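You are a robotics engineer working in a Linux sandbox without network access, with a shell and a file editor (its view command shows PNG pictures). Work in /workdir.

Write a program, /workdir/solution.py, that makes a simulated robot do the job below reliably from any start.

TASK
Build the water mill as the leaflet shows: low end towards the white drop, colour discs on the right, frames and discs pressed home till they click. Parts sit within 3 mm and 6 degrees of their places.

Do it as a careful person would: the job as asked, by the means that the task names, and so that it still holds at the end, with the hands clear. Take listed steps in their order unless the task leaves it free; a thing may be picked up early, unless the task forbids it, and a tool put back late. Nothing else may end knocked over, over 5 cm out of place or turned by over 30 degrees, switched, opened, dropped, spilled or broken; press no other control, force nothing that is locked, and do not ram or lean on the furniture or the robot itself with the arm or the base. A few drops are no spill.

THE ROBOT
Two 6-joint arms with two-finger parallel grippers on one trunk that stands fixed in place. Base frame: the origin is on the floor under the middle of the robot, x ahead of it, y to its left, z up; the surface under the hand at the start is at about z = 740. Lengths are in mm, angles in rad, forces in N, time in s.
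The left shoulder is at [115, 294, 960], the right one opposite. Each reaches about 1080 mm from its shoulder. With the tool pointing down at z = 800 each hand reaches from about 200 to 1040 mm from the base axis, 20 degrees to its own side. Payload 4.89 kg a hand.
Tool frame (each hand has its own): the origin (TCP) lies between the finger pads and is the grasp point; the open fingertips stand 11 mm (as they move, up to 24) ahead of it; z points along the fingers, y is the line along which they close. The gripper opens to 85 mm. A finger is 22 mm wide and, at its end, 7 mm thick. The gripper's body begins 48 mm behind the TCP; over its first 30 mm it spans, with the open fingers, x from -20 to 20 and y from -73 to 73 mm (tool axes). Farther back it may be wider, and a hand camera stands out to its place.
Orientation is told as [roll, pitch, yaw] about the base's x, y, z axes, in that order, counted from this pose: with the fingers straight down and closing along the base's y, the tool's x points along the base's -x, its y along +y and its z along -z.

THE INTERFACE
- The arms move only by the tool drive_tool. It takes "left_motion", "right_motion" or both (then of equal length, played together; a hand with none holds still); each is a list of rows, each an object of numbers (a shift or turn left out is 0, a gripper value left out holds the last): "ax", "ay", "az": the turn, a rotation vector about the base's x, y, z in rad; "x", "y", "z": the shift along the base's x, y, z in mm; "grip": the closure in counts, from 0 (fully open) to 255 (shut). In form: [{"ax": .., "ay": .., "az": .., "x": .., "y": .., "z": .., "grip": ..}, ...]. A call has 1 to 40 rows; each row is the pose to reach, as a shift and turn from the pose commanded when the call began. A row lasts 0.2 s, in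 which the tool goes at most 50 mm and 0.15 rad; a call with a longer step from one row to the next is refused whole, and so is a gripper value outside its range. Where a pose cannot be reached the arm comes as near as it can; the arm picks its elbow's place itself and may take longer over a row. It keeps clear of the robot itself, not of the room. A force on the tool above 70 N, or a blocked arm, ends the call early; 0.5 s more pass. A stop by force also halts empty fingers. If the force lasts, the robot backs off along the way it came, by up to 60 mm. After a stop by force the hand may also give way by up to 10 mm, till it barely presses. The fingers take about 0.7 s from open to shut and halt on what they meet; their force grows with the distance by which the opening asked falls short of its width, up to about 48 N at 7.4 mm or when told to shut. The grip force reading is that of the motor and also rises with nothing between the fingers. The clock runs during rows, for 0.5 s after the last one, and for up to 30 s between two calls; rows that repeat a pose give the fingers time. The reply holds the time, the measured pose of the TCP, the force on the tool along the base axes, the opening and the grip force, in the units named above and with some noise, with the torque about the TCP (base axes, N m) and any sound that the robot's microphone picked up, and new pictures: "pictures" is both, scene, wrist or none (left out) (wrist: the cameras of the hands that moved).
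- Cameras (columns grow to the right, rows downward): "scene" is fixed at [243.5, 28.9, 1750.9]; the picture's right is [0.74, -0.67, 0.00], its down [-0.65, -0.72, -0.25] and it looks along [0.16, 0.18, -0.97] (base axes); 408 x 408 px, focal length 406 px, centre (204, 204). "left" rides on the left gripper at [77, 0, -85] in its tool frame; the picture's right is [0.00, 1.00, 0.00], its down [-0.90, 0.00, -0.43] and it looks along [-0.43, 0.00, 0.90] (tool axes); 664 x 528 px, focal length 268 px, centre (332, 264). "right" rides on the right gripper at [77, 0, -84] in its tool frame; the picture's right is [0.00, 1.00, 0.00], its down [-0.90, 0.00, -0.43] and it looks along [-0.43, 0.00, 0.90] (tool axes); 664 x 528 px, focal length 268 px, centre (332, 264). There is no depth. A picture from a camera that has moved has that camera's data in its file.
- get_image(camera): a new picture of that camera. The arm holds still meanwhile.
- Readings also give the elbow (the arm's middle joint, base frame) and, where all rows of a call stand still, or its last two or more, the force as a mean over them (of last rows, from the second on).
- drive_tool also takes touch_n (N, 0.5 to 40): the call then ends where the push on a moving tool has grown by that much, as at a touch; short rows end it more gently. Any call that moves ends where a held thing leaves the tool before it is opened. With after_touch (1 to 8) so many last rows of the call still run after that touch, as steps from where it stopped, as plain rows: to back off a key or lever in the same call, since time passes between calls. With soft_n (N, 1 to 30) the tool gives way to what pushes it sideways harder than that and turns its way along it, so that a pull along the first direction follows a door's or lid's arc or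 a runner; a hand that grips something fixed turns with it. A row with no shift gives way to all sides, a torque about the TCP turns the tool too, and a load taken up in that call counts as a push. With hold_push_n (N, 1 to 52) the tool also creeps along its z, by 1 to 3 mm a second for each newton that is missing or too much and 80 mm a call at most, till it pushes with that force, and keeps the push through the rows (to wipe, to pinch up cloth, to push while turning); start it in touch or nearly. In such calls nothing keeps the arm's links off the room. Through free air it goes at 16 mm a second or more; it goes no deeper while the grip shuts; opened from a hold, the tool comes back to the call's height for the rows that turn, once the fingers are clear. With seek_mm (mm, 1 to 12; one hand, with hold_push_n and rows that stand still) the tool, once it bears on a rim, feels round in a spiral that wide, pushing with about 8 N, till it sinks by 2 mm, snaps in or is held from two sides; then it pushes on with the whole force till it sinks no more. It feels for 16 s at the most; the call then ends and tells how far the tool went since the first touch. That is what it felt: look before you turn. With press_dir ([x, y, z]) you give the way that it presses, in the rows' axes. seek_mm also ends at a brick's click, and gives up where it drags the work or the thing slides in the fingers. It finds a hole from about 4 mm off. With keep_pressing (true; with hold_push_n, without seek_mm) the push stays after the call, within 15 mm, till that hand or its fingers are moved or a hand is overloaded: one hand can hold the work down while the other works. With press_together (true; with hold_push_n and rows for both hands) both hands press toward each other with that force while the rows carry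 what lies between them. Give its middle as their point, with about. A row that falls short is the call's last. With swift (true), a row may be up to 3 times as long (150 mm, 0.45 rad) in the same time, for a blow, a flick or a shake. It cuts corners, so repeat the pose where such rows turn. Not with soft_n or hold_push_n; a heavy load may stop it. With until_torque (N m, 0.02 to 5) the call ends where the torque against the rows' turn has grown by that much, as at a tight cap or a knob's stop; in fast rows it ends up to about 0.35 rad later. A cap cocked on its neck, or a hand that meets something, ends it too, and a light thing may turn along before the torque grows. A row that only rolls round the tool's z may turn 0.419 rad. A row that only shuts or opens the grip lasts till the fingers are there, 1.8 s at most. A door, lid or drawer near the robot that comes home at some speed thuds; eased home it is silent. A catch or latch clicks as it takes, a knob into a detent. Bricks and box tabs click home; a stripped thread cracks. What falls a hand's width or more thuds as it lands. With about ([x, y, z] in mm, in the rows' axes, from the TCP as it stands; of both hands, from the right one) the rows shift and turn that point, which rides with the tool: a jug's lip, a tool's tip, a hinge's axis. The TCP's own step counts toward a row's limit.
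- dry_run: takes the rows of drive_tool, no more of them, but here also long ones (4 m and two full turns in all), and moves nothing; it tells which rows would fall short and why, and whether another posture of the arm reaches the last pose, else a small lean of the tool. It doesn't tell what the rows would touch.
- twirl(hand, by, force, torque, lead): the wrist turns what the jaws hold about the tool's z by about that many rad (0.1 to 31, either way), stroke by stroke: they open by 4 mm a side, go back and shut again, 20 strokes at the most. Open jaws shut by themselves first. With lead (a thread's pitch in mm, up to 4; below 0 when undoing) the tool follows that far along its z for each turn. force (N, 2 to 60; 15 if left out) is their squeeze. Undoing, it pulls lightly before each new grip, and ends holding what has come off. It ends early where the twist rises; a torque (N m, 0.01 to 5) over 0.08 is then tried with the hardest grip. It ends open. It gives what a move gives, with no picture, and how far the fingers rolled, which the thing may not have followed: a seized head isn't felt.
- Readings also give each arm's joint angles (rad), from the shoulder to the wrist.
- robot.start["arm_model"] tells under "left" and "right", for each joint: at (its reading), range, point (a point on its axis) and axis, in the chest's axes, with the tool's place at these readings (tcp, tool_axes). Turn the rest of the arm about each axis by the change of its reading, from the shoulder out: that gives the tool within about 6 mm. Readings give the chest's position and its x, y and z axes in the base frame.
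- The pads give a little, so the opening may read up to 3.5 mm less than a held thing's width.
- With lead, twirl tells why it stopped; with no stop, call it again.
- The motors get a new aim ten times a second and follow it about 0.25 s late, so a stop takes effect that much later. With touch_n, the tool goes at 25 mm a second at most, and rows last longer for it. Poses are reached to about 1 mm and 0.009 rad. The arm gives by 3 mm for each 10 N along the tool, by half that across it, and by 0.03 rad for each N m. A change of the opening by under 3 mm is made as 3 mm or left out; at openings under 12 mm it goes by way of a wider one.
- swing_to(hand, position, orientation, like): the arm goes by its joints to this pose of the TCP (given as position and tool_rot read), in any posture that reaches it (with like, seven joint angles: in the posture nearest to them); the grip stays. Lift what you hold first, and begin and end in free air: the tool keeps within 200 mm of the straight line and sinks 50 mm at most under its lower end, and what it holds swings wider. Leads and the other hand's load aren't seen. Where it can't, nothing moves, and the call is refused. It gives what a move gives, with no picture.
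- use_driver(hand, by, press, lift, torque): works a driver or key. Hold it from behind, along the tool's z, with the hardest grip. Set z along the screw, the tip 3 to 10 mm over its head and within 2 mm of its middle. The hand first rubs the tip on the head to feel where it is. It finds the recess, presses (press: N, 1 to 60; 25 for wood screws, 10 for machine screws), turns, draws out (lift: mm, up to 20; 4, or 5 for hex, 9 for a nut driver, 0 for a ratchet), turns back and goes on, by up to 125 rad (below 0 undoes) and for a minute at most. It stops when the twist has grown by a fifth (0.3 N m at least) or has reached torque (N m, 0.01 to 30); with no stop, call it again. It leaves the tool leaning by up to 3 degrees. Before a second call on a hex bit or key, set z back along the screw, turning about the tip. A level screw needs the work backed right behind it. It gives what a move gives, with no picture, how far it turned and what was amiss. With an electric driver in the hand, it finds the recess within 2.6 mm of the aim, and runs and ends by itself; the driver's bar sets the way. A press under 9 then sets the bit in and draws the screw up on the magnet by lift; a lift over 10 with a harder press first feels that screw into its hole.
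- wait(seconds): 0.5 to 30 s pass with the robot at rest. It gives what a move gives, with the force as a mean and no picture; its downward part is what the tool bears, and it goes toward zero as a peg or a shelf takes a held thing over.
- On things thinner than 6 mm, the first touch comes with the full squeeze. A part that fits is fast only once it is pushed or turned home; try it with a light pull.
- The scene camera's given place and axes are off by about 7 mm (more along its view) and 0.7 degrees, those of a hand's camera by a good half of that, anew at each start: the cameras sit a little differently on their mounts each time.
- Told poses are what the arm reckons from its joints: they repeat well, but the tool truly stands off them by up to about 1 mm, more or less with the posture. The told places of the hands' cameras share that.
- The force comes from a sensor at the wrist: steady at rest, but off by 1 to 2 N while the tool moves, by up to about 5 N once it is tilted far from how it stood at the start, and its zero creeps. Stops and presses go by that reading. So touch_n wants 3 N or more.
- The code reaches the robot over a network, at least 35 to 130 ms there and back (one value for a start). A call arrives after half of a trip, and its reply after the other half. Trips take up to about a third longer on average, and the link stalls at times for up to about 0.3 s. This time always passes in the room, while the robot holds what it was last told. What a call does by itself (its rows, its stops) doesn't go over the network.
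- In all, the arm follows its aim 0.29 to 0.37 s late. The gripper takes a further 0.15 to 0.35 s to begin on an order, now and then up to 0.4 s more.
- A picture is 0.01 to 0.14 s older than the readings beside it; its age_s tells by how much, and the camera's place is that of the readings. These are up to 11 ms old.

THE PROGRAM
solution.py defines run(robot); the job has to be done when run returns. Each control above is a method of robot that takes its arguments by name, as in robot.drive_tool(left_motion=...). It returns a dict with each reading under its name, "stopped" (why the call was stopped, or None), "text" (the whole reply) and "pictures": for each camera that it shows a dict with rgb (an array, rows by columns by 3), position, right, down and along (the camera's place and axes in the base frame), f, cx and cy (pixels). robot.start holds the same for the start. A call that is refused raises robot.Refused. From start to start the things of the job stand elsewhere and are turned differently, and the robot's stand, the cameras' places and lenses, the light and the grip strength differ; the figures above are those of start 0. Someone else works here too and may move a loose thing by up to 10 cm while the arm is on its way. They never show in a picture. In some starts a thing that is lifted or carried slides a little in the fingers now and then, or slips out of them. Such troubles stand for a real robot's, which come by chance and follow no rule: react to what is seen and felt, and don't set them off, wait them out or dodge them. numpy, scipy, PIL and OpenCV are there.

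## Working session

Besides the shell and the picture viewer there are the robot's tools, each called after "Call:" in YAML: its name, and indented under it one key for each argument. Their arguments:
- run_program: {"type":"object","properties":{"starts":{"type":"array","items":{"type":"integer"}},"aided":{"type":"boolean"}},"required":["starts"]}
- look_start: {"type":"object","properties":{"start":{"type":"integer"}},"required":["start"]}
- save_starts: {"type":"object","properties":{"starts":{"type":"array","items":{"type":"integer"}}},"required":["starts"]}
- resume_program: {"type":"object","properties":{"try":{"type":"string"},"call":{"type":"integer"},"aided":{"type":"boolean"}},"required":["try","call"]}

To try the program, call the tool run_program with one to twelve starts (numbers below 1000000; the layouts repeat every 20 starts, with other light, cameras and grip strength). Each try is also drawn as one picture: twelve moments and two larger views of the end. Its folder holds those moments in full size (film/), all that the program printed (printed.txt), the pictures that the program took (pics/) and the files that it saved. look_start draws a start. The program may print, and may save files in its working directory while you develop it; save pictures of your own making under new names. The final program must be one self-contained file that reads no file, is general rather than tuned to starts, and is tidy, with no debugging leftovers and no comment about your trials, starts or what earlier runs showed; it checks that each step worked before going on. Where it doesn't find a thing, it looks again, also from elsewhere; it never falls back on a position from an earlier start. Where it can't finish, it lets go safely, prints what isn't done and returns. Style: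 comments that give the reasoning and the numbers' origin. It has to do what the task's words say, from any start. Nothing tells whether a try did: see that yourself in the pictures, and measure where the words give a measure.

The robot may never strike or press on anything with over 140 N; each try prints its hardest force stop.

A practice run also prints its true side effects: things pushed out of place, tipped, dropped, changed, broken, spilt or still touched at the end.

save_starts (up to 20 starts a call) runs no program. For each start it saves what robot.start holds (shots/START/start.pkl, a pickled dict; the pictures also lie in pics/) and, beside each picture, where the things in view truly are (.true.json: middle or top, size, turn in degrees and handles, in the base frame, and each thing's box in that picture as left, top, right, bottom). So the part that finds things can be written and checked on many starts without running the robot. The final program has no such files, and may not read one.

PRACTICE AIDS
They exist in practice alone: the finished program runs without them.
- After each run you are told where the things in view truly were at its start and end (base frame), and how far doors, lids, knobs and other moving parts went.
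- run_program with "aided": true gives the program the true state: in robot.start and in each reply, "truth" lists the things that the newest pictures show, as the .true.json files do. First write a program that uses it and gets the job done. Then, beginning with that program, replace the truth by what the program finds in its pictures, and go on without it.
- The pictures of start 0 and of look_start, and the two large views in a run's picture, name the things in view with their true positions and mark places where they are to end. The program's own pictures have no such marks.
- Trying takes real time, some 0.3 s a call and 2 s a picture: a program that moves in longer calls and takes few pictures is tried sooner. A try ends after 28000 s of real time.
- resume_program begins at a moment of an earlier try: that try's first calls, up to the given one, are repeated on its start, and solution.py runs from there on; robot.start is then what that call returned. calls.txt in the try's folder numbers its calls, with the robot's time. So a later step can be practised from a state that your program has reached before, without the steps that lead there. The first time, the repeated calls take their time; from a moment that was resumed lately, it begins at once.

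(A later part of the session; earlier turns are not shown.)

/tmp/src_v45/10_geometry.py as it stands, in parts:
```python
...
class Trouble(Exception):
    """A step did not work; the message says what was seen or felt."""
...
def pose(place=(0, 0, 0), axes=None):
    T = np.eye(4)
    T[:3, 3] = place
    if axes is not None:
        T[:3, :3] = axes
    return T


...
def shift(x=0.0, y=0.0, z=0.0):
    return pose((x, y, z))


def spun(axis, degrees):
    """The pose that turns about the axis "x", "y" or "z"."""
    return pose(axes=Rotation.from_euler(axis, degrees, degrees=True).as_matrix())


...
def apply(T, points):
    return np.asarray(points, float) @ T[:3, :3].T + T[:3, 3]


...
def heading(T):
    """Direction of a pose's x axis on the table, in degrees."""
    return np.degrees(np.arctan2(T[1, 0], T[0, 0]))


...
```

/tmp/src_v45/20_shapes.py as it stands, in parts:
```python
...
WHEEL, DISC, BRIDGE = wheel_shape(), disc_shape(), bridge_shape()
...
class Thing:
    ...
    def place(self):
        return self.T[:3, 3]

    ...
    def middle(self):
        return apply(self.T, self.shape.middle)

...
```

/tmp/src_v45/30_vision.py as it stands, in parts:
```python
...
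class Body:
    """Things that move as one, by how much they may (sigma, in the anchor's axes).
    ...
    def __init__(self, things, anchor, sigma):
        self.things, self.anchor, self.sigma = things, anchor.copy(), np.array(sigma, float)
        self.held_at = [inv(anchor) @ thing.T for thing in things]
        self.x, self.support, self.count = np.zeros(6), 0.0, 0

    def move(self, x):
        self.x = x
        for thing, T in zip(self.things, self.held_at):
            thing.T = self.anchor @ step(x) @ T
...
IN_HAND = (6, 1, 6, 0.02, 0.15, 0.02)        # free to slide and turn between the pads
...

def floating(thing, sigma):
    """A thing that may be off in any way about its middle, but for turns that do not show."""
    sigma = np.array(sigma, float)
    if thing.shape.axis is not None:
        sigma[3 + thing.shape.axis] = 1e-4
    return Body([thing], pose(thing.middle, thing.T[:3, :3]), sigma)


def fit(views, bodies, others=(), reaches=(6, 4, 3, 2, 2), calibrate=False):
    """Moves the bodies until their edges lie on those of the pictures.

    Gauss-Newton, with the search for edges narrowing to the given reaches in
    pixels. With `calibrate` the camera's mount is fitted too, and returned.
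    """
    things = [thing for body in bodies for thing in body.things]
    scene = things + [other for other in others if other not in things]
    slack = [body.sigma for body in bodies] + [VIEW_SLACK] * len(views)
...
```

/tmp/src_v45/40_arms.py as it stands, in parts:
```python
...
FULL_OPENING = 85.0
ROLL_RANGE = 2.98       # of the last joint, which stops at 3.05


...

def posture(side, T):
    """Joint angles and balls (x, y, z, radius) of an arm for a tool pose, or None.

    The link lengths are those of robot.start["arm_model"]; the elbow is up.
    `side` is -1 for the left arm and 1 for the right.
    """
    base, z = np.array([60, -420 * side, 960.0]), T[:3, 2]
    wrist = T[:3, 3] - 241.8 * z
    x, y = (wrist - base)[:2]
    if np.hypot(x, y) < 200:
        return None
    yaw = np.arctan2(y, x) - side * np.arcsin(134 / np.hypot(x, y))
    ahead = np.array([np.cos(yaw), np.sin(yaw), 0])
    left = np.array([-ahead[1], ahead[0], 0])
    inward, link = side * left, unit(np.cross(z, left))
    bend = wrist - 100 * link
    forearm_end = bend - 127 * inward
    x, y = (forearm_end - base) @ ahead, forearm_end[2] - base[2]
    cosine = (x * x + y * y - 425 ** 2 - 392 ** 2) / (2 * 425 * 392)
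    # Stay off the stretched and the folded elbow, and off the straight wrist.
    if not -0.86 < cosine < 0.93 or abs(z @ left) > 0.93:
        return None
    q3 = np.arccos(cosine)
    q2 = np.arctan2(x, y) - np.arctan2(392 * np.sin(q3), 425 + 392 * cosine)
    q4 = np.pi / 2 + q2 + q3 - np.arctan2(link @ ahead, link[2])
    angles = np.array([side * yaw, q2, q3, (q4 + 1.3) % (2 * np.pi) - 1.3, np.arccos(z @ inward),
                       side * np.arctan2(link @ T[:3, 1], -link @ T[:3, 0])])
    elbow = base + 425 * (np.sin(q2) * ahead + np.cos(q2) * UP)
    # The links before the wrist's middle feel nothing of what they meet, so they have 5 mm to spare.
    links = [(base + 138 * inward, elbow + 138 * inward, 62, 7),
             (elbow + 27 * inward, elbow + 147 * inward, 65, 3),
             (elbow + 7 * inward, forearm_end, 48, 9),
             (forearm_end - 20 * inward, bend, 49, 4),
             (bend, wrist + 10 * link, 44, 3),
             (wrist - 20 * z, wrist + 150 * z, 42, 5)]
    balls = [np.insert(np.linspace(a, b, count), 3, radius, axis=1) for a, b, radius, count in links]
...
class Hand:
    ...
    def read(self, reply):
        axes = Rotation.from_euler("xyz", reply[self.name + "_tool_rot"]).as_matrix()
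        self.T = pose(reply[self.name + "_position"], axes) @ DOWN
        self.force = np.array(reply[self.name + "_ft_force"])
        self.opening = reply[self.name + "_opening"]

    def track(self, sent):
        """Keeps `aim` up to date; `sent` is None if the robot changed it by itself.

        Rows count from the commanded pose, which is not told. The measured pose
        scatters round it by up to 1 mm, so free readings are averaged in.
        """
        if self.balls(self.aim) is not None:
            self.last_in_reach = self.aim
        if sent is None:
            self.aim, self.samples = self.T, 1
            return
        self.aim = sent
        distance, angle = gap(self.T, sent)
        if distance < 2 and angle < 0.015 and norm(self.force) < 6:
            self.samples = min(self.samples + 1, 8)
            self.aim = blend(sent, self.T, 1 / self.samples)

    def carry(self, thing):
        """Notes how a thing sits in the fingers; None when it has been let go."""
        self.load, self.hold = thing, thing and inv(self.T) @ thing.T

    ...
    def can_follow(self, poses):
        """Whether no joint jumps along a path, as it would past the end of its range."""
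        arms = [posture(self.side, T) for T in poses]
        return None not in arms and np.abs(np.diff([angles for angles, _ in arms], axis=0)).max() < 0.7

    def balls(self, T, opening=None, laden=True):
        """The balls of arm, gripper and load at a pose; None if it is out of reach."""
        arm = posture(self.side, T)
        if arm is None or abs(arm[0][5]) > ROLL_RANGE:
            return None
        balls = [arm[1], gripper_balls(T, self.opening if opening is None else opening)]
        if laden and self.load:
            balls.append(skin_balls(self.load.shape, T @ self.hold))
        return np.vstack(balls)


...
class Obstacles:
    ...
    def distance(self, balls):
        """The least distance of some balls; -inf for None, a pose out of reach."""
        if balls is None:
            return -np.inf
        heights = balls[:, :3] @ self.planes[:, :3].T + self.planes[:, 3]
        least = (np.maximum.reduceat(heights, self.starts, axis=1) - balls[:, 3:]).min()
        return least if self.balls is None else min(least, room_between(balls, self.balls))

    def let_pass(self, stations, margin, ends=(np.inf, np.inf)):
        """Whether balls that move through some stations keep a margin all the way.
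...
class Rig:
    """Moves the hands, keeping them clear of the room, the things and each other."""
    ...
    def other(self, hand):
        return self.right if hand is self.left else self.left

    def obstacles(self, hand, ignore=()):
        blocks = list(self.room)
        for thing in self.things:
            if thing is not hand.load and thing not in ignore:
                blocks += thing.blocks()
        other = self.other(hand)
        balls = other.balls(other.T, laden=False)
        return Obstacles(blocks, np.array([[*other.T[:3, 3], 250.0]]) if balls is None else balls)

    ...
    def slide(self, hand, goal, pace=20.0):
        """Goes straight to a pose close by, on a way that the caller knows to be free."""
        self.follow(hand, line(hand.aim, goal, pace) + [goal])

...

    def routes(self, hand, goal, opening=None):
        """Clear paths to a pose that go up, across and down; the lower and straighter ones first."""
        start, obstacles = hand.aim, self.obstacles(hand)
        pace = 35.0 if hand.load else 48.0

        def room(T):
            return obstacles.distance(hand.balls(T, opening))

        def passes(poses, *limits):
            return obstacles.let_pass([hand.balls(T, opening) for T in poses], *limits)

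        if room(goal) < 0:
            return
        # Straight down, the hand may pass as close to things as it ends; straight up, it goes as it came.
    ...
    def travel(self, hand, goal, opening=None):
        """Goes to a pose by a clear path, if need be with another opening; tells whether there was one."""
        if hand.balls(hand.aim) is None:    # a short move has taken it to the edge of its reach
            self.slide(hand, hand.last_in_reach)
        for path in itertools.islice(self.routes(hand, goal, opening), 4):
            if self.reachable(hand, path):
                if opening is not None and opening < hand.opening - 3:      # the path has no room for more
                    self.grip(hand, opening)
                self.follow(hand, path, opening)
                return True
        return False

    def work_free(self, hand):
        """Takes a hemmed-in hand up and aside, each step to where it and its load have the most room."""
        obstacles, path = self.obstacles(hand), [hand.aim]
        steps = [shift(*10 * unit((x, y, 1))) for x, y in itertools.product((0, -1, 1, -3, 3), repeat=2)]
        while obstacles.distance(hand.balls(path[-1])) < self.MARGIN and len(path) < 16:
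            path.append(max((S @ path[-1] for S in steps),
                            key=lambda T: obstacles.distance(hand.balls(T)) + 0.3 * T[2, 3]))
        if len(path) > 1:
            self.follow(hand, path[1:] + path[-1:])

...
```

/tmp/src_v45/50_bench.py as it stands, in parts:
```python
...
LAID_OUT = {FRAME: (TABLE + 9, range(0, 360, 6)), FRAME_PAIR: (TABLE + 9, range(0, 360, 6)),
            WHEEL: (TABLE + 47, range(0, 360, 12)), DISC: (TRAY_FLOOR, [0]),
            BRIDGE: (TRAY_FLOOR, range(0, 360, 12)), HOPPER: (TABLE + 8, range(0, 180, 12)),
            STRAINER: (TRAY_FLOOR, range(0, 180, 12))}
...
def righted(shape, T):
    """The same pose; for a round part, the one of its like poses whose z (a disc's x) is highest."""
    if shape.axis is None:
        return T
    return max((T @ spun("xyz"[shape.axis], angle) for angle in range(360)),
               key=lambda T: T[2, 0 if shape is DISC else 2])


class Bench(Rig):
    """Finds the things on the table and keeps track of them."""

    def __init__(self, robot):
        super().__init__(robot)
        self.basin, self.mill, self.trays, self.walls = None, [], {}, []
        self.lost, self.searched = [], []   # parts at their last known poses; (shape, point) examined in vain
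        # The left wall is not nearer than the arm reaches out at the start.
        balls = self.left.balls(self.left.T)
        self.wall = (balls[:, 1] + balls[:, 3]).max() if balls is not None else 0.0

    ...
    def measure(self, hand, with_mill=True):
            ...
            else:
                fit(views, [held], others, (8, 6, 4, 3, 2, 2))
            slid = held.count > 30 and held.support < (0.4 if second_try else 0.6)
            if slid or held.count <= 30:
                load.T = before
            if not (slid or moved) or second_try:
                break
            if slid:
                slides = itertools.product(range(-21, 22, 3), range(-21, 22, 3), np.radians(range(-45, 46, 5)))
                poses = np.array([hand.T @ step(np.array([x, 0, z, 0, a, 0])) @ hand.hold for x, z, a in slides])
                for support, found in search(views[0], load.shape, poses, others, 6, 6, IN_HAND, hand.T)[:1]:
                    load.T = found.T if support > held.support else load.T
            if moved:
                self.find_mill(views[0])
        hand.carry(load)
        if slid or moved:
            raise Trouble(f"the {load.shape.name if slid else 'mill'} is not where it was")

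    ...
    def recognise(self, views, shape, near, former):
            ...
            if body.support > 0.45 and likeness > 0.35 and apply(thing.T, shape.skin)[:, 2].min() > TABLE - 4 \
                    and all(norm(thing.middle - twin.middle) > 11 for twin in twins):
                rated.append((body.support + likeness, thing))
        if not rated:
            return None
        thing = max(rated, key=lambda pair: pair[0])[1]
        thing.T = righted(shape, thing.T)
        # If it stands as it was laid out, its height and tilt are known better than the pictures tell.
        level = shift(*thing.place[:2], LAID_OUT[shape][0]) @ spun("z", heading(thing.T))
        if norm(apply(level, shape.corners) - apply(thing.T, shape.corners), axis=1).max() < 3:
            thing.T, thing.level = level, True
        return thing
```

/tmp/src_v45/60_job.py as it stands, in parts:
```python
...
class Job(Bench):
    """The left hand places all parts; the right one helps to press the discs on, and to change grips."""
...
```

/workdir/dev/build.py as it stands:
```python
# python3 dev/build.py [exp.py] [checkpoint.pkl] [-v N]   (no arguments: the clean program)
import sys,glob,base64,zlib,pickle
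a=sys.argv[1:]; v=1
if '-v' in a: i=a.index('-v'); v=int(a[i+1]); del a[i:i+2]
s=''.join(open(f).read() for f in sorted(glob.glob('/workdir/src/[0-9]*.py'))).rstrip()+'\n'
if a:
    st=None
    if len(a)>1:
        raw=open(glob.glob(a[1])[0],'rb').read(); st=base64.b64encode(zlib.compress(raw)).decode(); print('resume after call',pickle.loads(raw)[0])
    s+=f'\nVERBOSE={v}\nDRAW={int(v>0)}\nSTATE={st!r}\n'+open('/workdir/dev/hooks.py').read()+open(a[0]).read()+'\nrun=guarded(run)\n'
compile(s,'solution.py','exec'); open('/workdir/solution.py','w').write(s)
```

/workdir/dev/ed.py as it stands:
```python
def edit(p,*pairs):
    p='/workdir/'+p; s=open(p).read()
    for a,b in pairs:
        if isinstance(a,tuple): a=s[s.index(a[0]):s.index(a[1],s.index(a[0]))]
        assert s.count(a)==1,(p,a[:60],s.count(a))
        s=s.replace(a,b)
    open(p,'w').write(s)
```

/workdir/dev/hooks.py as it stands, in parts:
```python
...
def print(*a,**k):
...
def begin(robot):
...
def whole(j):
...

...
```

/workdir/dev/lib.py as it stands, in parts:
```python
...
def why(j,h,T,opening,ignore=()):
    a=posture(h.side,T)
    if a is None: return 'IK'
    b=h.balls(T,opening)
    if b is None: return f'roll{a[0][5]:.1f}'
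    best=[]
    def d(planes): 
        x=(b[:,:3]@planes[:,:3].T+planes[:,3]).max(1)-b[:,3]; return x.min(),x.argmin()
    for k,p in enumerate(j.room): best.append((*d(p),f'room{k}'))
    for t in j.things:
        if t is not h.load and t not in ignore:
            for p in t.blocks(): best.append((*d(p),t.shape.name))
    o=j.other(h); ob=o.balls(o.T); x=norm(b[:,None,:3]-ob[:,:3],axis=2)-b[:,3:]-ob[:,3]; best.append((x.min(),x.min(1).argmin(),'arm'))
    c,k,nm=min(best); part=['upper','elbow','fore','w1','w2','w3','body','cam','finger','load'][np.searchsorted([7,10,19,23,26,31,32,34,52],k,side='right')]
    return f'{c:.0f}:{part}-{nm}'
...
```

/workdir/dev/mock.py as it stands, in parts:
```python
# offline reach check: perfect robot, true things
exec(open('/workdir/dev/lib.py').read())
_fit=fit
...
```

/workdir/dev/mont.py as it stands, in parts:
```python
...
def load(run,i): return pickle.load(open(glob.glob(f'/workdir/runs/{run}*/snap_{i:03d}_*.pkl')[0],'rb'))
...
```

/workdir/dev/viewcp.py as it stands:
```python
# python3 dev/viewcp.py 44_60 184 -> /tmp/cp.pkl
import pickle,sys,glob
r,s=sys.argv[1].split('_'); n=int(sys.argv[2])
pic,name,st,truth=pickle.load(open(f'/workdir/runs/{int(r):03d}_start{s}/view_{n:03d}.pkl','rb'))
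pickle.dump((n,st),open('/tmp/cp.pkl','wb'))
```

```bash
cd /workdir && cat > /tmp/e1.py <<'EOF'
exec(open('dev/ed.py').read())
edit('src/30_vision.py',
('''        self.x, self.support, self.count = np.zeros(6), 0.0, 0
''','''        self.x, self.support, self.count = np.zeros(6), 0.0, 0
        axis = things[0].shape.axis
        if axis is not None:    # a round thing's turn about its own axis does not show, and must not drift
            self.sigma[3:][np.abs(self.held_at[0][:3, axis]) > 0.9] = 1e-4
'''),
(('''def floating(''','''def fit('''),'''def floating(thing, sigma):
    """A thing that may be off in any way about its middle."""
    return Body([thing], pose(thing.middle, thing.T[:3, :3]), sigma)


'''))
edit('src/40_arms.py',
('''ROLL_RANGE = 2.98       # of the last joint, which stops at 3.05
''','''# A hand stops only where its elbow and wrist are 0.38 rad from straight, and elbow and last joint 0.26 and
# 0.07 rad short of the ends of their ranges. To get from one such pose to the next, they may go nearer.
LEAST_BEND, MOST_BEND, MOST_ROLL, LEEWAY = 0.376, 2.606, 2.98, 0.12
'''),
('''def posture(side, T):
    """Joint angles and balls (x, y, z, radius) of an arm for a tool pose, or None.
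''','''def posture(side, T, leeway):
    """Joint angles and balls (x, y, z, radius) of an arm for a tool pose; None if it is out of reach.
'''),
(('''    cosine = (x * x + y * y - 425''','''    elbow = base + 425'''),
'''    q3 = np.arccos(np.clip((x * x + y * y - 425 ** 2 - 392 ** 2) / (2 * 425 * 392), -1, 1))
    q6 = side * np.arctan2(link @ T[:3, 1], -link @ T[:3, 0])
    if max(LEAST_BEND - q3, q3 - MOST_BEND, 3 * (abs(q6) - MOST_ROLL)) > leeway or \\
            abs(z @ left) > np.cos(LEAST_BEND - leeway):
        return None
    q2 = np.arctan2(x, y) - np.arctan2(392 * np.sin(q3), 425 + 392 * np.cos(q3))
    q4 = np.pi / 2 + q2 + q3 - np.arctan2(link @ ahead, link[2])
    angles = np.array([side * yaw, q2, q3, (q4 + 1.3) % (2 * np.pi) - 1.3, np.arccos(z @ inward), q6])
'''),
('''        if self.balls(self.aim) is not None:
            self.last_in_reach''','''        if posture(self.side, self.aim, LEEWAY):
            self.last_in_reach'''),
('''        arms = [posture(self.side, T) for T in poses]''','''        arms = [posture(self.side, T, LEEWAY) for T in poses]'''),
('''    def balls(self, T, opening=None, laden=True):''','''    def balls(self, T, opening=None, laden=True, leeway=0.0):'''),
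('''        arm = posture(self.side, T)
        if arm is None or abs(arm[0][5]) > ROLL_RANGE:
''','''        arm = posture(self.side, T, leeway)
        if arm is None:
'''),
('''        balls = other.balls(other.T, laden=False)''','''        balls = other.balls(other.T, laden=False, leeway=LEEWAY)'''),
('''    def routes(self, hand, goal, opening=None):''','''    def routes(self, hand, goal, opening, leeway):'''),
('''            return obstacles.distance(hand.balls(T, opening))

        def passes(poses, *limits):
            return obstacles.let_pass([hand.balls(T, opening) for T in poses], *limits)

        if room(goal) < 0:
''','''            return obstacles.distance(hand.balls(T, opening, leeway=leeway))

        def passes(poses, *limits):
            return obstacles.let_pass([hand.balls(T, opening, leeway=leeway) for T in poses], *limits)

        if obstacles.distance(hand.balls(goal, opening)) < 0:
'''),
('''        if hand.balls(hand.aim) is None:    # a short move has taken it to the edge of its reach
            self.slide(hand, hand.last_in_reach)
        for path in itertools.islice(self.routes(hand, goal, opening), 4):
''','''        if not posture(hand.side, hand.aim, LEEWAY):    # a short move has taken it to the edge of its reach
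            self.slide(hand, hand.last_in_reach)
        paths = itertools.chain(self.routes(hand, goal, opening, 0.0), self.routes(hand, goal, opening, LEEWAY))
        for path in itertools.islice(paths, 4):
'''),
('''        while obstacles.distance(hand.balls(path[-1])) < self.MARGIN and len(path) < 16:
            path.append(max((S @ path[-1] for S in steps),
                            key=lambda T: obstacles.distance(hand.balls(T)) + 0.3 * T[2, 3]))
''','''
        def room(T):
            return obstacles.distance(hand.balls(T, leeway=LEEWAY))

        while room(path[-1]) < self.MARGIN and len(path) < 16:
            path.append(max((S @ path[-1] for S in steps), key=lambda T: room(T) + 0.3 * T[2, 3]))
'''),
)
edit('src/50_bench.py',
('''        balls = self.left.balls(self.left.T)
''','''        balls = self.left.balls(self.left.T, leeway=LEEWAY)
'''),
('''                slides = itertools.product(range(-21, 22, 3), range(-21, 22, 3), np.radians(range(-45, 46, 5)))
''','''                turns = np.radians(range(-45, 46, 5)) if held.sigma[4] == IN_HAND[4] else [0.0]
                slides = itertools.product(range(-21, 22, 3), range(-21, 22, 3), turns)
'''),
('''        level = shift(*thing.place[:2], LAID_OUT[shape][0]) @ spun("z", heading(thing.T))
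        if norm(apply(level, shape.corners) - apply(thing.T, shape.corners), axis=1).max() < 3:
            thing.T, thing.level = level, True
''','''        level = shift(*thing.place[:2], LAID_OUT[shape][0]) @ spun("z", heading(thing.T))
        if norm(apply(level, shape.corners) - apply(thing.T, shape.corners), axis=1).max() < 3:
            thing.T, thing.level = pose(level[:3, 3]) if shape is DISC else level, True
'''))
edit('dev/lib.py',("a=posture(h.side,T)","a=posture(h.side,T,0)"))
EOF
python3 /tmp/e1.py; grep -n "posture(\|ROLL_RANGE\|routes(" src/*.py dev/*.py | grep -v "^src/40" ; cat dev/mockall.sh; python3 dev/build.py && awk 'length>120{print FILENAME": "FNR": "length}' src/*.py; time bash dev/mockall.sh
```

```text
dev/lib.py:45:    a=posture(h.side,T,0)
dev/t1.py:8:  T=th.T@g.T; print([why(j,h,shift(z=z)@T,g.opening,[th]) for z in (0,6,12,18,25,35,45)],len(list(j.routes(h,shift(z=45)@T,g.opening))))
cd /workdir; (python3 dev/mock.py 0 1 2 3 4 5 6 7 8 9 > /tmp/m1.txt 2>&1 &  python3 dev/mock.py 10 11 12 13 14 15 16 17 18 19 > /tmp/m2.txt 2>&1; wait); cat /tmp/m1.txt /tmp/m2.txt
0 | g0 h75 l0|g0 h75 l0|g0 h183|g0 h203|g0 h163 l40 r40|g0 h218 l40 r40|g0 h202|g0 h244|g2 h298|v3 898 10s
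1 | g20 h116 l0|g12 h97 l0|g0 h183|g1 h189|g5 h52 l32 r40|g2 h138 l40 r40|g0 h432|g0 h244|g6 h298|v3 981 12s
2 | g0 h75 l0|g0 h75 l0|g0 h183|g0 h203|g0 h163 l40 r40|g0 h218 l40 r25|g0 h202|g0 h244|g0 h298|v3 911 8s
3 | g0 h75 l0|g0 h75 l0|g0 h183|g0 h188|g1 h163 l40 r32|g0 h218 l40 r32|g0 h217|g0 h244|g2 h298|v3 918 8s
4 | g0 h75 l0|g0 h75 l0|g0 h183|g0 h203|g3 h187 l32 r32|g0 h218 l32 r32|g0 h202|g0 h244|g2 h298|v3 895 10s
5 | g0 h75 l0|g0 h75 l0|g0 h183|g1 h204|g3 h188 l32 r40|g0 h218 l32 r40|g0 h202|g0 h244|g6 h298|v3 905 8s
6 | g0 h75 l0|g0 h75 l0|g0 h113|g3 h208|g0 h143 l25 r40|g0 h218 l32 r40|g0 h202|g0 h244|g2 h298|v3 907 14s
7 | g0 h75 l0|g0 h75 l0|g0 h163|g0 h188|g0 h163 l40 r32|g2 h218 l40 r25|g0 h217|g0 h244|g0 h298|v3 924 13s
8 | g4 h195 l0|g0 h75 l0|g0 h183|g0 h203|g3 h188 l32 r40|g1 h218 l32 r40|g1 h432|g0 h244|g2 h298|v3 947 11s
9 | g0 h75 l0|g0 h75 l0|g0 h163|g0 h203|g0 h163 l40 r32|g0 h218 l40 r32|g0 h202|g0 h244|g2 h298|v3 903 12s
10 | g0 h75 l0|g0 h75 l0|g0 h163|g0 h203|g0 h163 l40 r40|g0 h218 l40 r40|g0 h217|g0 h244|g0 h298|v3 897 8s
11 | g0 h75 l0|g0 h75 l0|g0 h183|g0 h203|g0 h162 l40 r40|g0 h218 l40 r32|g0 h217|g0 h244|g0 h298|v3 917 7s
12 | g0 h75 l0|g0 h75 l0|g0 h163|g0 h188|g0 h143 l40 r40|g0 h218 l40 r32|g0 h202|g0 h244|g0 h298|v3 897 8s
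13 | g0 h75 l0|g0 h75 l0|g0 h163|g0 h188|g0 h163 l40 r35|g0 h218 l40 r35|g0 h202|g0 h244|g0 h298|v3 903 10s
14 | g0 h75 l0|g0 h75 l0|g0 h163|g0 h188|g0 h143 l40 r32|g0 h218 l32 r40|g0 h217|g0 h244|g0 h298|v3 923 11s
15 | g0 h75 l0|g0 h75 l0|g0 h163|g0 h188|g0 h188 l40 r25|g0 h218 l40 r35|g0 h202|g0 h244|g0 h298|v3 897 9s
16 | g0 h75 l0|g0 h75 l0|g0 h183|g0 h203|g0 h188 l40 r40|g0 h218 l32 r40|g0 h202|g0 h244|g2 h298|v3 904 8s
17 | g0 h75 l0|g0 h75 l0|g0 h183|g0 h203|g80 h180 l40 r25|g4 h218 l40 r35|g0 h217|g0 h244|g2 h298|v3 925 8s
18 | g0 h75 l0|g0 h75 l0|g0 h163|g0 h188|g0 h143 l32 r40|g0 h218 l32 r32|g0 h217|g0 h244|g0 h298|v3 905 11s
19 | g0 h75 l0|g0 h75 l0|g0 h183|g1 h204|g0 h163 l40 r40|g6 h218 l32 r40|g0 h202|g0 h244|g6 h298|v3 924 9s
real	1m50.155s
user	3m18.458s
sys	0m0.397s
```

```bash
cd /workdir && cat > /tmp/e1.py <<'EOF'
exec(open('dev/ed.py').read())
edit('src/50_bench.py',
('''            thing.T, thing.level = pose(level[:3, 3]) if shape is DISC else level, True
''','''            thing.T, thing.level = level, True
'''),
(('''    """The same pose; for a round part''','''

class Bench'''),'''    """The same pose; for a round part, the one of its like poses that is turned most as it was laid out."""
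    if shape.axis is None:
        return T
    return max((T @ spun("xyz"[shape.axis], angle) for angle in range(360)),
               key=lambda T: T[0, 0] if shape is DISC else T[2, 2])
'''))
EOF
python3 /tmp/e1.py; for s in 70 75 76; do echo == $s; grep -n "strainer" runs/046_start$s/log.txt | cut -c1-170 | head -9; done; grep -n "Setback\|RECOG\|TAKE frame" runs/046_start66/log.txt | cut -c1-170; grep -B3 "left the tool" runs/046_start66/log.txt | cut -c1-200
```

```text
== 70
29:   search strainer [(1.0, [479.0, -164.0, 745.0], -1), (1.0, [479.0, -164.0, 745.0], -1), (1.0, [479.0, -164.0, 745.0], 179)]
33:   fit strainer sup 1.00 n 69 dx [ 0.51 -1.39  0.04] [-0.01 -0.01 -0.  ] -> [ 479.2 -165.4  745. ] [-0.01 -0.01 -1.14]
351:===== strainer cpu 43
355:   fit strainer sup 0.04 n 354 dx [-3.34  0.42 -0.03] [-0.    0.01 -1.62] -> [ 475.8 -165.   745. ] [-0.    0.01 -2.76]
356:   search strainer [(0.51, [516.0, -165.0, 745.0], 179), (0.14, [470.0, -143.0, 745.0], 107), (0.09, [498.0, -149.0, 745.0], 144)]
357:Setback: the strainer is not where it was.
382:   search strainer [(0.99, [517.0, -133.0, 745.0], 179), (0.98, [516.0, -133.0, 745.0], -1), (0.98, [516.0, -133.0, 745.0], 179)]
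383:   RECOGNISED strainer 3 views near [ 479. -165.  763.] [ 516.7 -133.   745. ] [ 0.    0.   -1.08]
385:===== strainer cpu 55
== 75
29:   search strainer [(1.0, [521.0, -38.0, 745.0], 4), (1.0, [521.0, -38.0, 745.0], 4), (0.74, [523.0, -70.0, 745.0], 4)]
33:   fit strainer sup 0.99 n 104 dx [ 0.15 -1.57  0.23] [-0.    0.01  0.03] -> [521.2 -39.9 745.2] [-0.    0.01  3.94]
346:===== strainer cpu 46
350:   fit strainer sup 0.29 n 309 dx [-3.34  2.97 -0.13] [-0.01  0.01 -0.31] -> [517.6 -37.2 744.9] [-0.01  0.01  3.63]
351:   search strainer [(0.24, [525.0, -5.0, 745.0], -176), (0.21, [527.0, -26.0, 745.0], -176), (0.06, [504.0, -16.0, 745.0], 153)]
352:Setback: the strainer is not where it was.
377:   search strainer [(0.99, [523.0, 17.0, 745.0], 4), (0.43, [519.0, 17.0, 745.0], 176), (0.27, [502.0, -3.0, 745.0], 89)]
378:   RECOGNISED strainer 3 views near [521. -40. 763.] [523.5  17.1 745. ] [0.   0.   3.78]
380:===== strainer cpu 59
== 76
30:   search strainer [(1.0, [468.0, -136.0, 745.0], 7), (1.0, [468.0, -136.0, 745.0], 7), (0.63, [465.0, -107.0, 745.0], 6)]
34:   fit strainer sup 0.98 n 65 dx [ 0.36 -1.18  0.01] [-0.   -0.    0.02] -> [ 468.7 -137.   745. ] [-0.   -0.    7.25]
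363:===== strainer cpu 46
367:   fit strainer sup 0.23 n 328 dx [ 3.22 -3.85  0.05] [ 0.   -0.01  0.17] -> [ 472.4 -140.4  745. ] [ 0.   -0.01  7.41]
368:   search strainer [(0.24, [467.0, -110.0, 745.0], 99), (0.22, [456.0, -112.0, 745.0], 100), (0.13, [484.0, -110.0, 745.0], 166)]
369:Setback: the strainer is not where it was.
394:   search strainer [(0.99, [485.0, -84.0, 745.0], 7), (0.26, [479.0, -86.0, 745.0], 172), (0.19, [471.0, -76.0, 745.0], 119)]
395:   RECOGNISED strainer 3 views near [ 469. -137.  763.] [485.7 -84.1 745. ] [0.   0.   7.47]
397:===== strainer cpu 60
44:   TAKE frame [779.2 492.6 748.4] [-0.04  0.05  1.62] lean in part 55 dir [ 0.    0.82 -0.57] world [-0.02  0.82 -0.57] w26.4
46:Setback: the frame has left the fingers.
65:   RECOGNISED frame 3 views near [816. 515. 798.] [777.9 495.3 747.2] [1.01 0.15 2.66]
83:   TAKE frame [778.7 494.6 746.9] [0.86 0.07 2.31] lean in part 55 dir [ 0.    0.82 -0.57] world [-0.03  0.83 -0.56] w26.4
130:   TAKE frame [778.1 549.8 748.3] [-0.01  0.07  1.64] lean in part 55 dir [ 0.    0.82 -0.57] world [-0.02  0.82 -0.57] w26.4
132:Setback: the frame has left the fingers.
148:   RECOGNISED frame 2 views near [805. 596. 798.] [765.5 550.6 755.8] [0.08 6.64 1.53]
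166:   TAKE frame [765.8 549.4 755.1] [0.04 6.62 1.36] lean in part 55 dir [ 0.    0.82 -0.57] world [-0.09  0.82 -0.57] w26.4
#21 t34.6 l 7r {'touch_n': 8} p[778.0, 471.8, 914.0] F[-0.5, 0.5, 2.2] M[-0.37, -0.05, -0.02] o30.0  
#22 t36.1 l 2r g255  p[778.0, 471.8, 914.0] F[-0.6, 0.4, 2.7] M[-0.41, 0.02, 0.01] o26.5  
   TAKE frame [779.2 492.6 748.4] [-0.04  0.05  1.62] lean in part 55 dir [ 0.    0.82 -0.57] world [-0.02  0.82 -0.57] w26.4
#23 t37.6 l 5r  p[778.6, 471.9, 938.5] F[0.2, 0.6, 1.0] M[-0.22, 0.02, 0.05] o0.0 stopped in row 5 (left hand): the held thing left the tool; the commanded pose is now the measured one 
--
#83 t135.2 l 8r {'touch_n': 8} p[777.4, 528.4, 913.4] F[0.1, 0.5, 1.9] M[-0.32, 0.0, 0.05] o29.5  
#84 t136.7 l 2r g255  p[777.4, 528.3, 913.5] F[0.4, 0.3, 2.0] M[-0.26, 0.05, 0.07] o26.5  
   TAKE frame [778.1 549.8 748.3] [-0.01  0.07  1.64] lean in part 55 dir [ 0.    0.82 -0.57] world [-0.02  0.82 -0.57] w26.4
#85 t138.2 l 5r  p[777.5, 528.4, 938.3] F[-0.3, 0.6, 1.3] M[-0.27, -0.02, 0.0] o0.0 stopped in row 5 (left hand): the held thing left the tool; the commanded pose is now the measured one 
```

```bash
cd /workdir && cat > dev/x17.py <<'EOF'
def run(robot):
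    j=begin(robot); j.was_surveyed=True; j.places=j.places[:6]; whole(j)
EOF
python3 dev/viewcp.py 46_67 124 && python3 dev/build.py dev/x17.py /tmp/cp.pkl
```

```text
resume after call 124
```

Call:
resume_program:
  try: "046_start67"
  call: 124

```text
start 67: the program ran to its end; ended at 353 s after 89 calls; force stops 0; side effects: none; picture: runs/047_start67/film.png
truly, at the start (base frame, mm): mill basin middle [491.0, 226.0, 753.0], turned -88.0 degrees; paddle wheel middle [538.0, -74.0, 787.0], turned 89.0 degrees; paddle wheel middle [438.0, -67.0, 787.0], turned 89.0 degrees; yellow bridge middle [528.0, 423.0, 773.0], turned -1.0 degrees; orange hopper middle [347.0, 12.0, 784.0], turned -94.0 degrees; hopper strainer middle [339.0, -118.0, 763.0], turned -91.0 degrees; side frame middle [532.0, 578.0, 836.0], turned -91.0 degrees; colour disc middle [390.0, 544.0, 753.0], turned -66.0 degrees; side frame middle [531.0, 521.0, 836.0], turned -91.0 degrees; colour disc middle [388.0, 444.0, 753.0], turned -41.0 degrees; water mill leaflet middle [822.0, 122.0, 873.0], turned -90.0 degrees; wheel tray middle [447.0, -60.0, 753.0], turned -94.0 degrees; frame tray middle [484.0, 487.0, 752.0], turned -91.0 degrees
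truly, at the end (base frame, mm): mill basin middle [493.0, 226.0, 753.0], turned -88.0 degrees; paddle wheel middle [523.0, 219.0, 891.0], turned 3.0 degrees; paddle wheel middle [454.0, 216.0, 816.0], turned 3.0 degrees; yellow bridge middle [528.0, 423.0, 773.0], turned -1.0 degrees; orange hopper middle [347.0, 12.0, 784.0], turned -94.0 degrees; hopper strainer middle [339.0, -118.0, 763.0], turned -91.0 degrees; side frame middle [503.0, 278.0, 835.0], turned -88.0 degrees; colour disc middle [526.0, 154.0, 891.0], turned -177.0 degrees; side frame middle [507.0, 174.0, 835.0], turned -88.0 degrees; colour disc middle [457.0, 152.0, 816.0], turned -177.0 degrees; mini oven door middle [527.0, -511.0, 1053.0], turned to -0.0 degrees (shut 0.0, open 88.0); frame tray middle [484.0, 487.0, 752.0], turned -91.0 degrees
truly, parts that move: mini oven door turns from 0 (shut) to 88 (open) degrees: -0 at the start, -0 to -0 on the way, -0 at the end
#213 The mill is built.
```

```bash
cd /workdir && grep -v "fit basin" runs/047_start67/log.txt | cut -c1-170 | head -32
```

```text
== checkpoint 124 after call 124
===== lower disc cpu 1
#126 t195.4 l 2r g63  p[386.6, 432.9, 810.7] F[4.2, -0.1, -2.4] M[0.27, 0.21, 0.54] o64.7  
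#127 look left
   fit disc sup 0.99 n 81 dx [-0.13  0.35 -0.85] [-0.05  0.03  0.  ] -> [388.6 444.7 744.2] [-0.05  0.03 19.47]
#128 t196.6 l 2r  p[386.7, 432.8, 800.5] F[4.4, -0.1, -2.0] M[0.2, 0.24, 0.55] o64.7  
#129 t198.9 l 8r {'touch_n': 8} p[386.5, 433.1, 764.8] F[4.6, -0.5, -2.4] M[0.3, 0.24, 0.61] o64.7  
#130 t201.1 l 2r g255  p[386.5, 432.8, 765.3] F[4.2, -0.7, -2.2] M[0.29, 0.22, 0.57] o48.0  
   TAKE disc [388.6 444.7 744.2] [-0.05  0.03 19.47] lean in part 61 dir [ 0.44  0.76 -0.48] world [ 0.16  0.86 -0.49] w48.0
#131 t202.7 l 5r  p[386.7, 433.0, 790.0] F[4.6, -1.1, -3.8] M[0.48, 0.2, 0.6] o48.0  
#133 t208.0 l 20r  p[427.8, 242.1, 927.1] F[3.6, 0.9, -1.2] M[-0.05, 0.35, 0.35] o48.0  
#134 t211.9 l 16r  p[458.0, 105.9, 827.2] F[3.1, 0.4, -0.7] M[-0.05, 0.38, 0.25] o48.0  
#135 look left
   fit disc sup 1.00 n 83 dx [ 0.14 -0.29 -0.25] [-0.17 -1.17 -0.41] -> [457.4 127.1 815.8] [ -91.56   30.15 -178.07]
#136 t213.6 l 2r  p[456.5, 121.2, 827.9] F[3.7, 0.1, -0.7] M[-0.02, 0.45, 0.27] o48.0  
#137 look left
   fit disc sup 0.99 n 85 dx [-0.15 -0.12 -0.06] [-0.05  0.06 -0.07] -> [456.3 142.1 816. ] [ -89.64   30.38 -177.73]
#138 t215.2 l 2r  p[456.8, 124.4, 827.7] F[3.2, 0.0, -1.7] M[0.06, 0.38, 0.22] o48.0  
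#139 t217.0 l 6r {'touch_n': 5} p[456.9, 130.8, 828.1] F[3.3, -0.2, -1.2] M[0.04, 0.39, 0.24] o48.0  
#140 look left
   fit disc sup 1.00 n 81 dx [0.1  0.22 0.43] [-0.08 -0.09  0.09] -> [456.5 152.  816. ] [ -90.34   30.18 -178.07]
#141 t219.6 l 7r {'touch_n': 5} p[456.3, 138.8, 827.4] F[2.9, 0.0, -1.2] M[0.03, 0.35, 0.21] o48.0  
#142 look left
   fit disc sup 0.98 n 81 dx [ 0.1  -0.28 -0.61] [ 0.09 -0.04  0.12] -> [456.2 159.6 815.8] [ -90.38   30.2  -178.24]
#143 t221.7 l 2r g75  p[456.2, 138.7, 827.3] F[3.1, 0.0, -0.9] M[0.02, 0.38, 0.23] o60.8  
#144 t223.1 l 4r  p[457.2, 113.3, 842.8] F[2.8, 0.8, -1.3] M[-0.07, 0.35, 0.21] o60.8  
#145 look left
   fit disc sup 0.99 n 107 dx [0.31 0.61 0.82] [-2.04 -0.61  0.  ] -> [455.8 159.1 815.4] [ -91.71   30.08 -177.15]
== checkpoint 145 after call 145
===== lower disc cpu 6
#147 t226.2 l 2r g255  p[457.3, 113.4, 842.8] F[2.8, 0.8, -1.4] M[-0.06, 0.34, 0.21] o0.0  
#148 t230.9 l 20r g255  p[452.2, 254.0, 903.1] F[-1.1, -0.8, 0.0] M[0.13, -0.15, 0.03] o0.0  
```

```bash
cd /workdir && cat > dev/x18.py <<'EOF'
# lets three random parts go once each, at a random moment of the lift or carry
Job.SETBACKS=14
RNG=None; PLAN={'rows':None,'todo':set()}
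_drive=Rig.drive
def drive(self,paths,grip=None,**o):
    h=self.left
    if h.load and h in paths and grip is None and not o and len(self.mill) in PLAN['todo']:
        if PLAN['rows'] is None: PLAN['rows']=int(RNG.integers(3,26))
        P=paths[h]
        if PLAN['rows']<len(P):
            k=PLAN['rows']; PLAN['todo'].remove(len(self.mill)); PLAN['rows']=None
            P=list(P[:k+3]); P+=[P[-1]]*(k+3-len(P))
            rows=self.rows(h,P)
            for r in rows[k:]: r['grip']=int(255*(1-(h.width+4)/85))
            print('INJECT drop of',h.load.shape.name,'at',apply(P[k]@h.hold,[0,0,0]).round())
            r=self.robot.drive_tool(left_motion=rows); h.read(r); h.track(None)
            r=self.robot.wait(seconds=1); h.read(r)
            self.things.remove(h.load); h.carry(None); raise Trouble('injected')
        PLAN['rows']-=len(P)
    return _drive(self,paths,grip,**o)
Rig.drive=drive
def run(robot):
    global RNG
    RNG=np.random.default_rng(int(robot.start['pictures']['scene']['rgb'].sum()))
    PLAN['todo']=set(int(k) for k in RNG.choice(np.arange(1,10),3,replace=False))
    whole(begin(robot))
EOF
python3 dev/build.py dev/x18.py; rm -rf runs/00* runs/01[0-9]*/pics
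```

```text
(no output)
```

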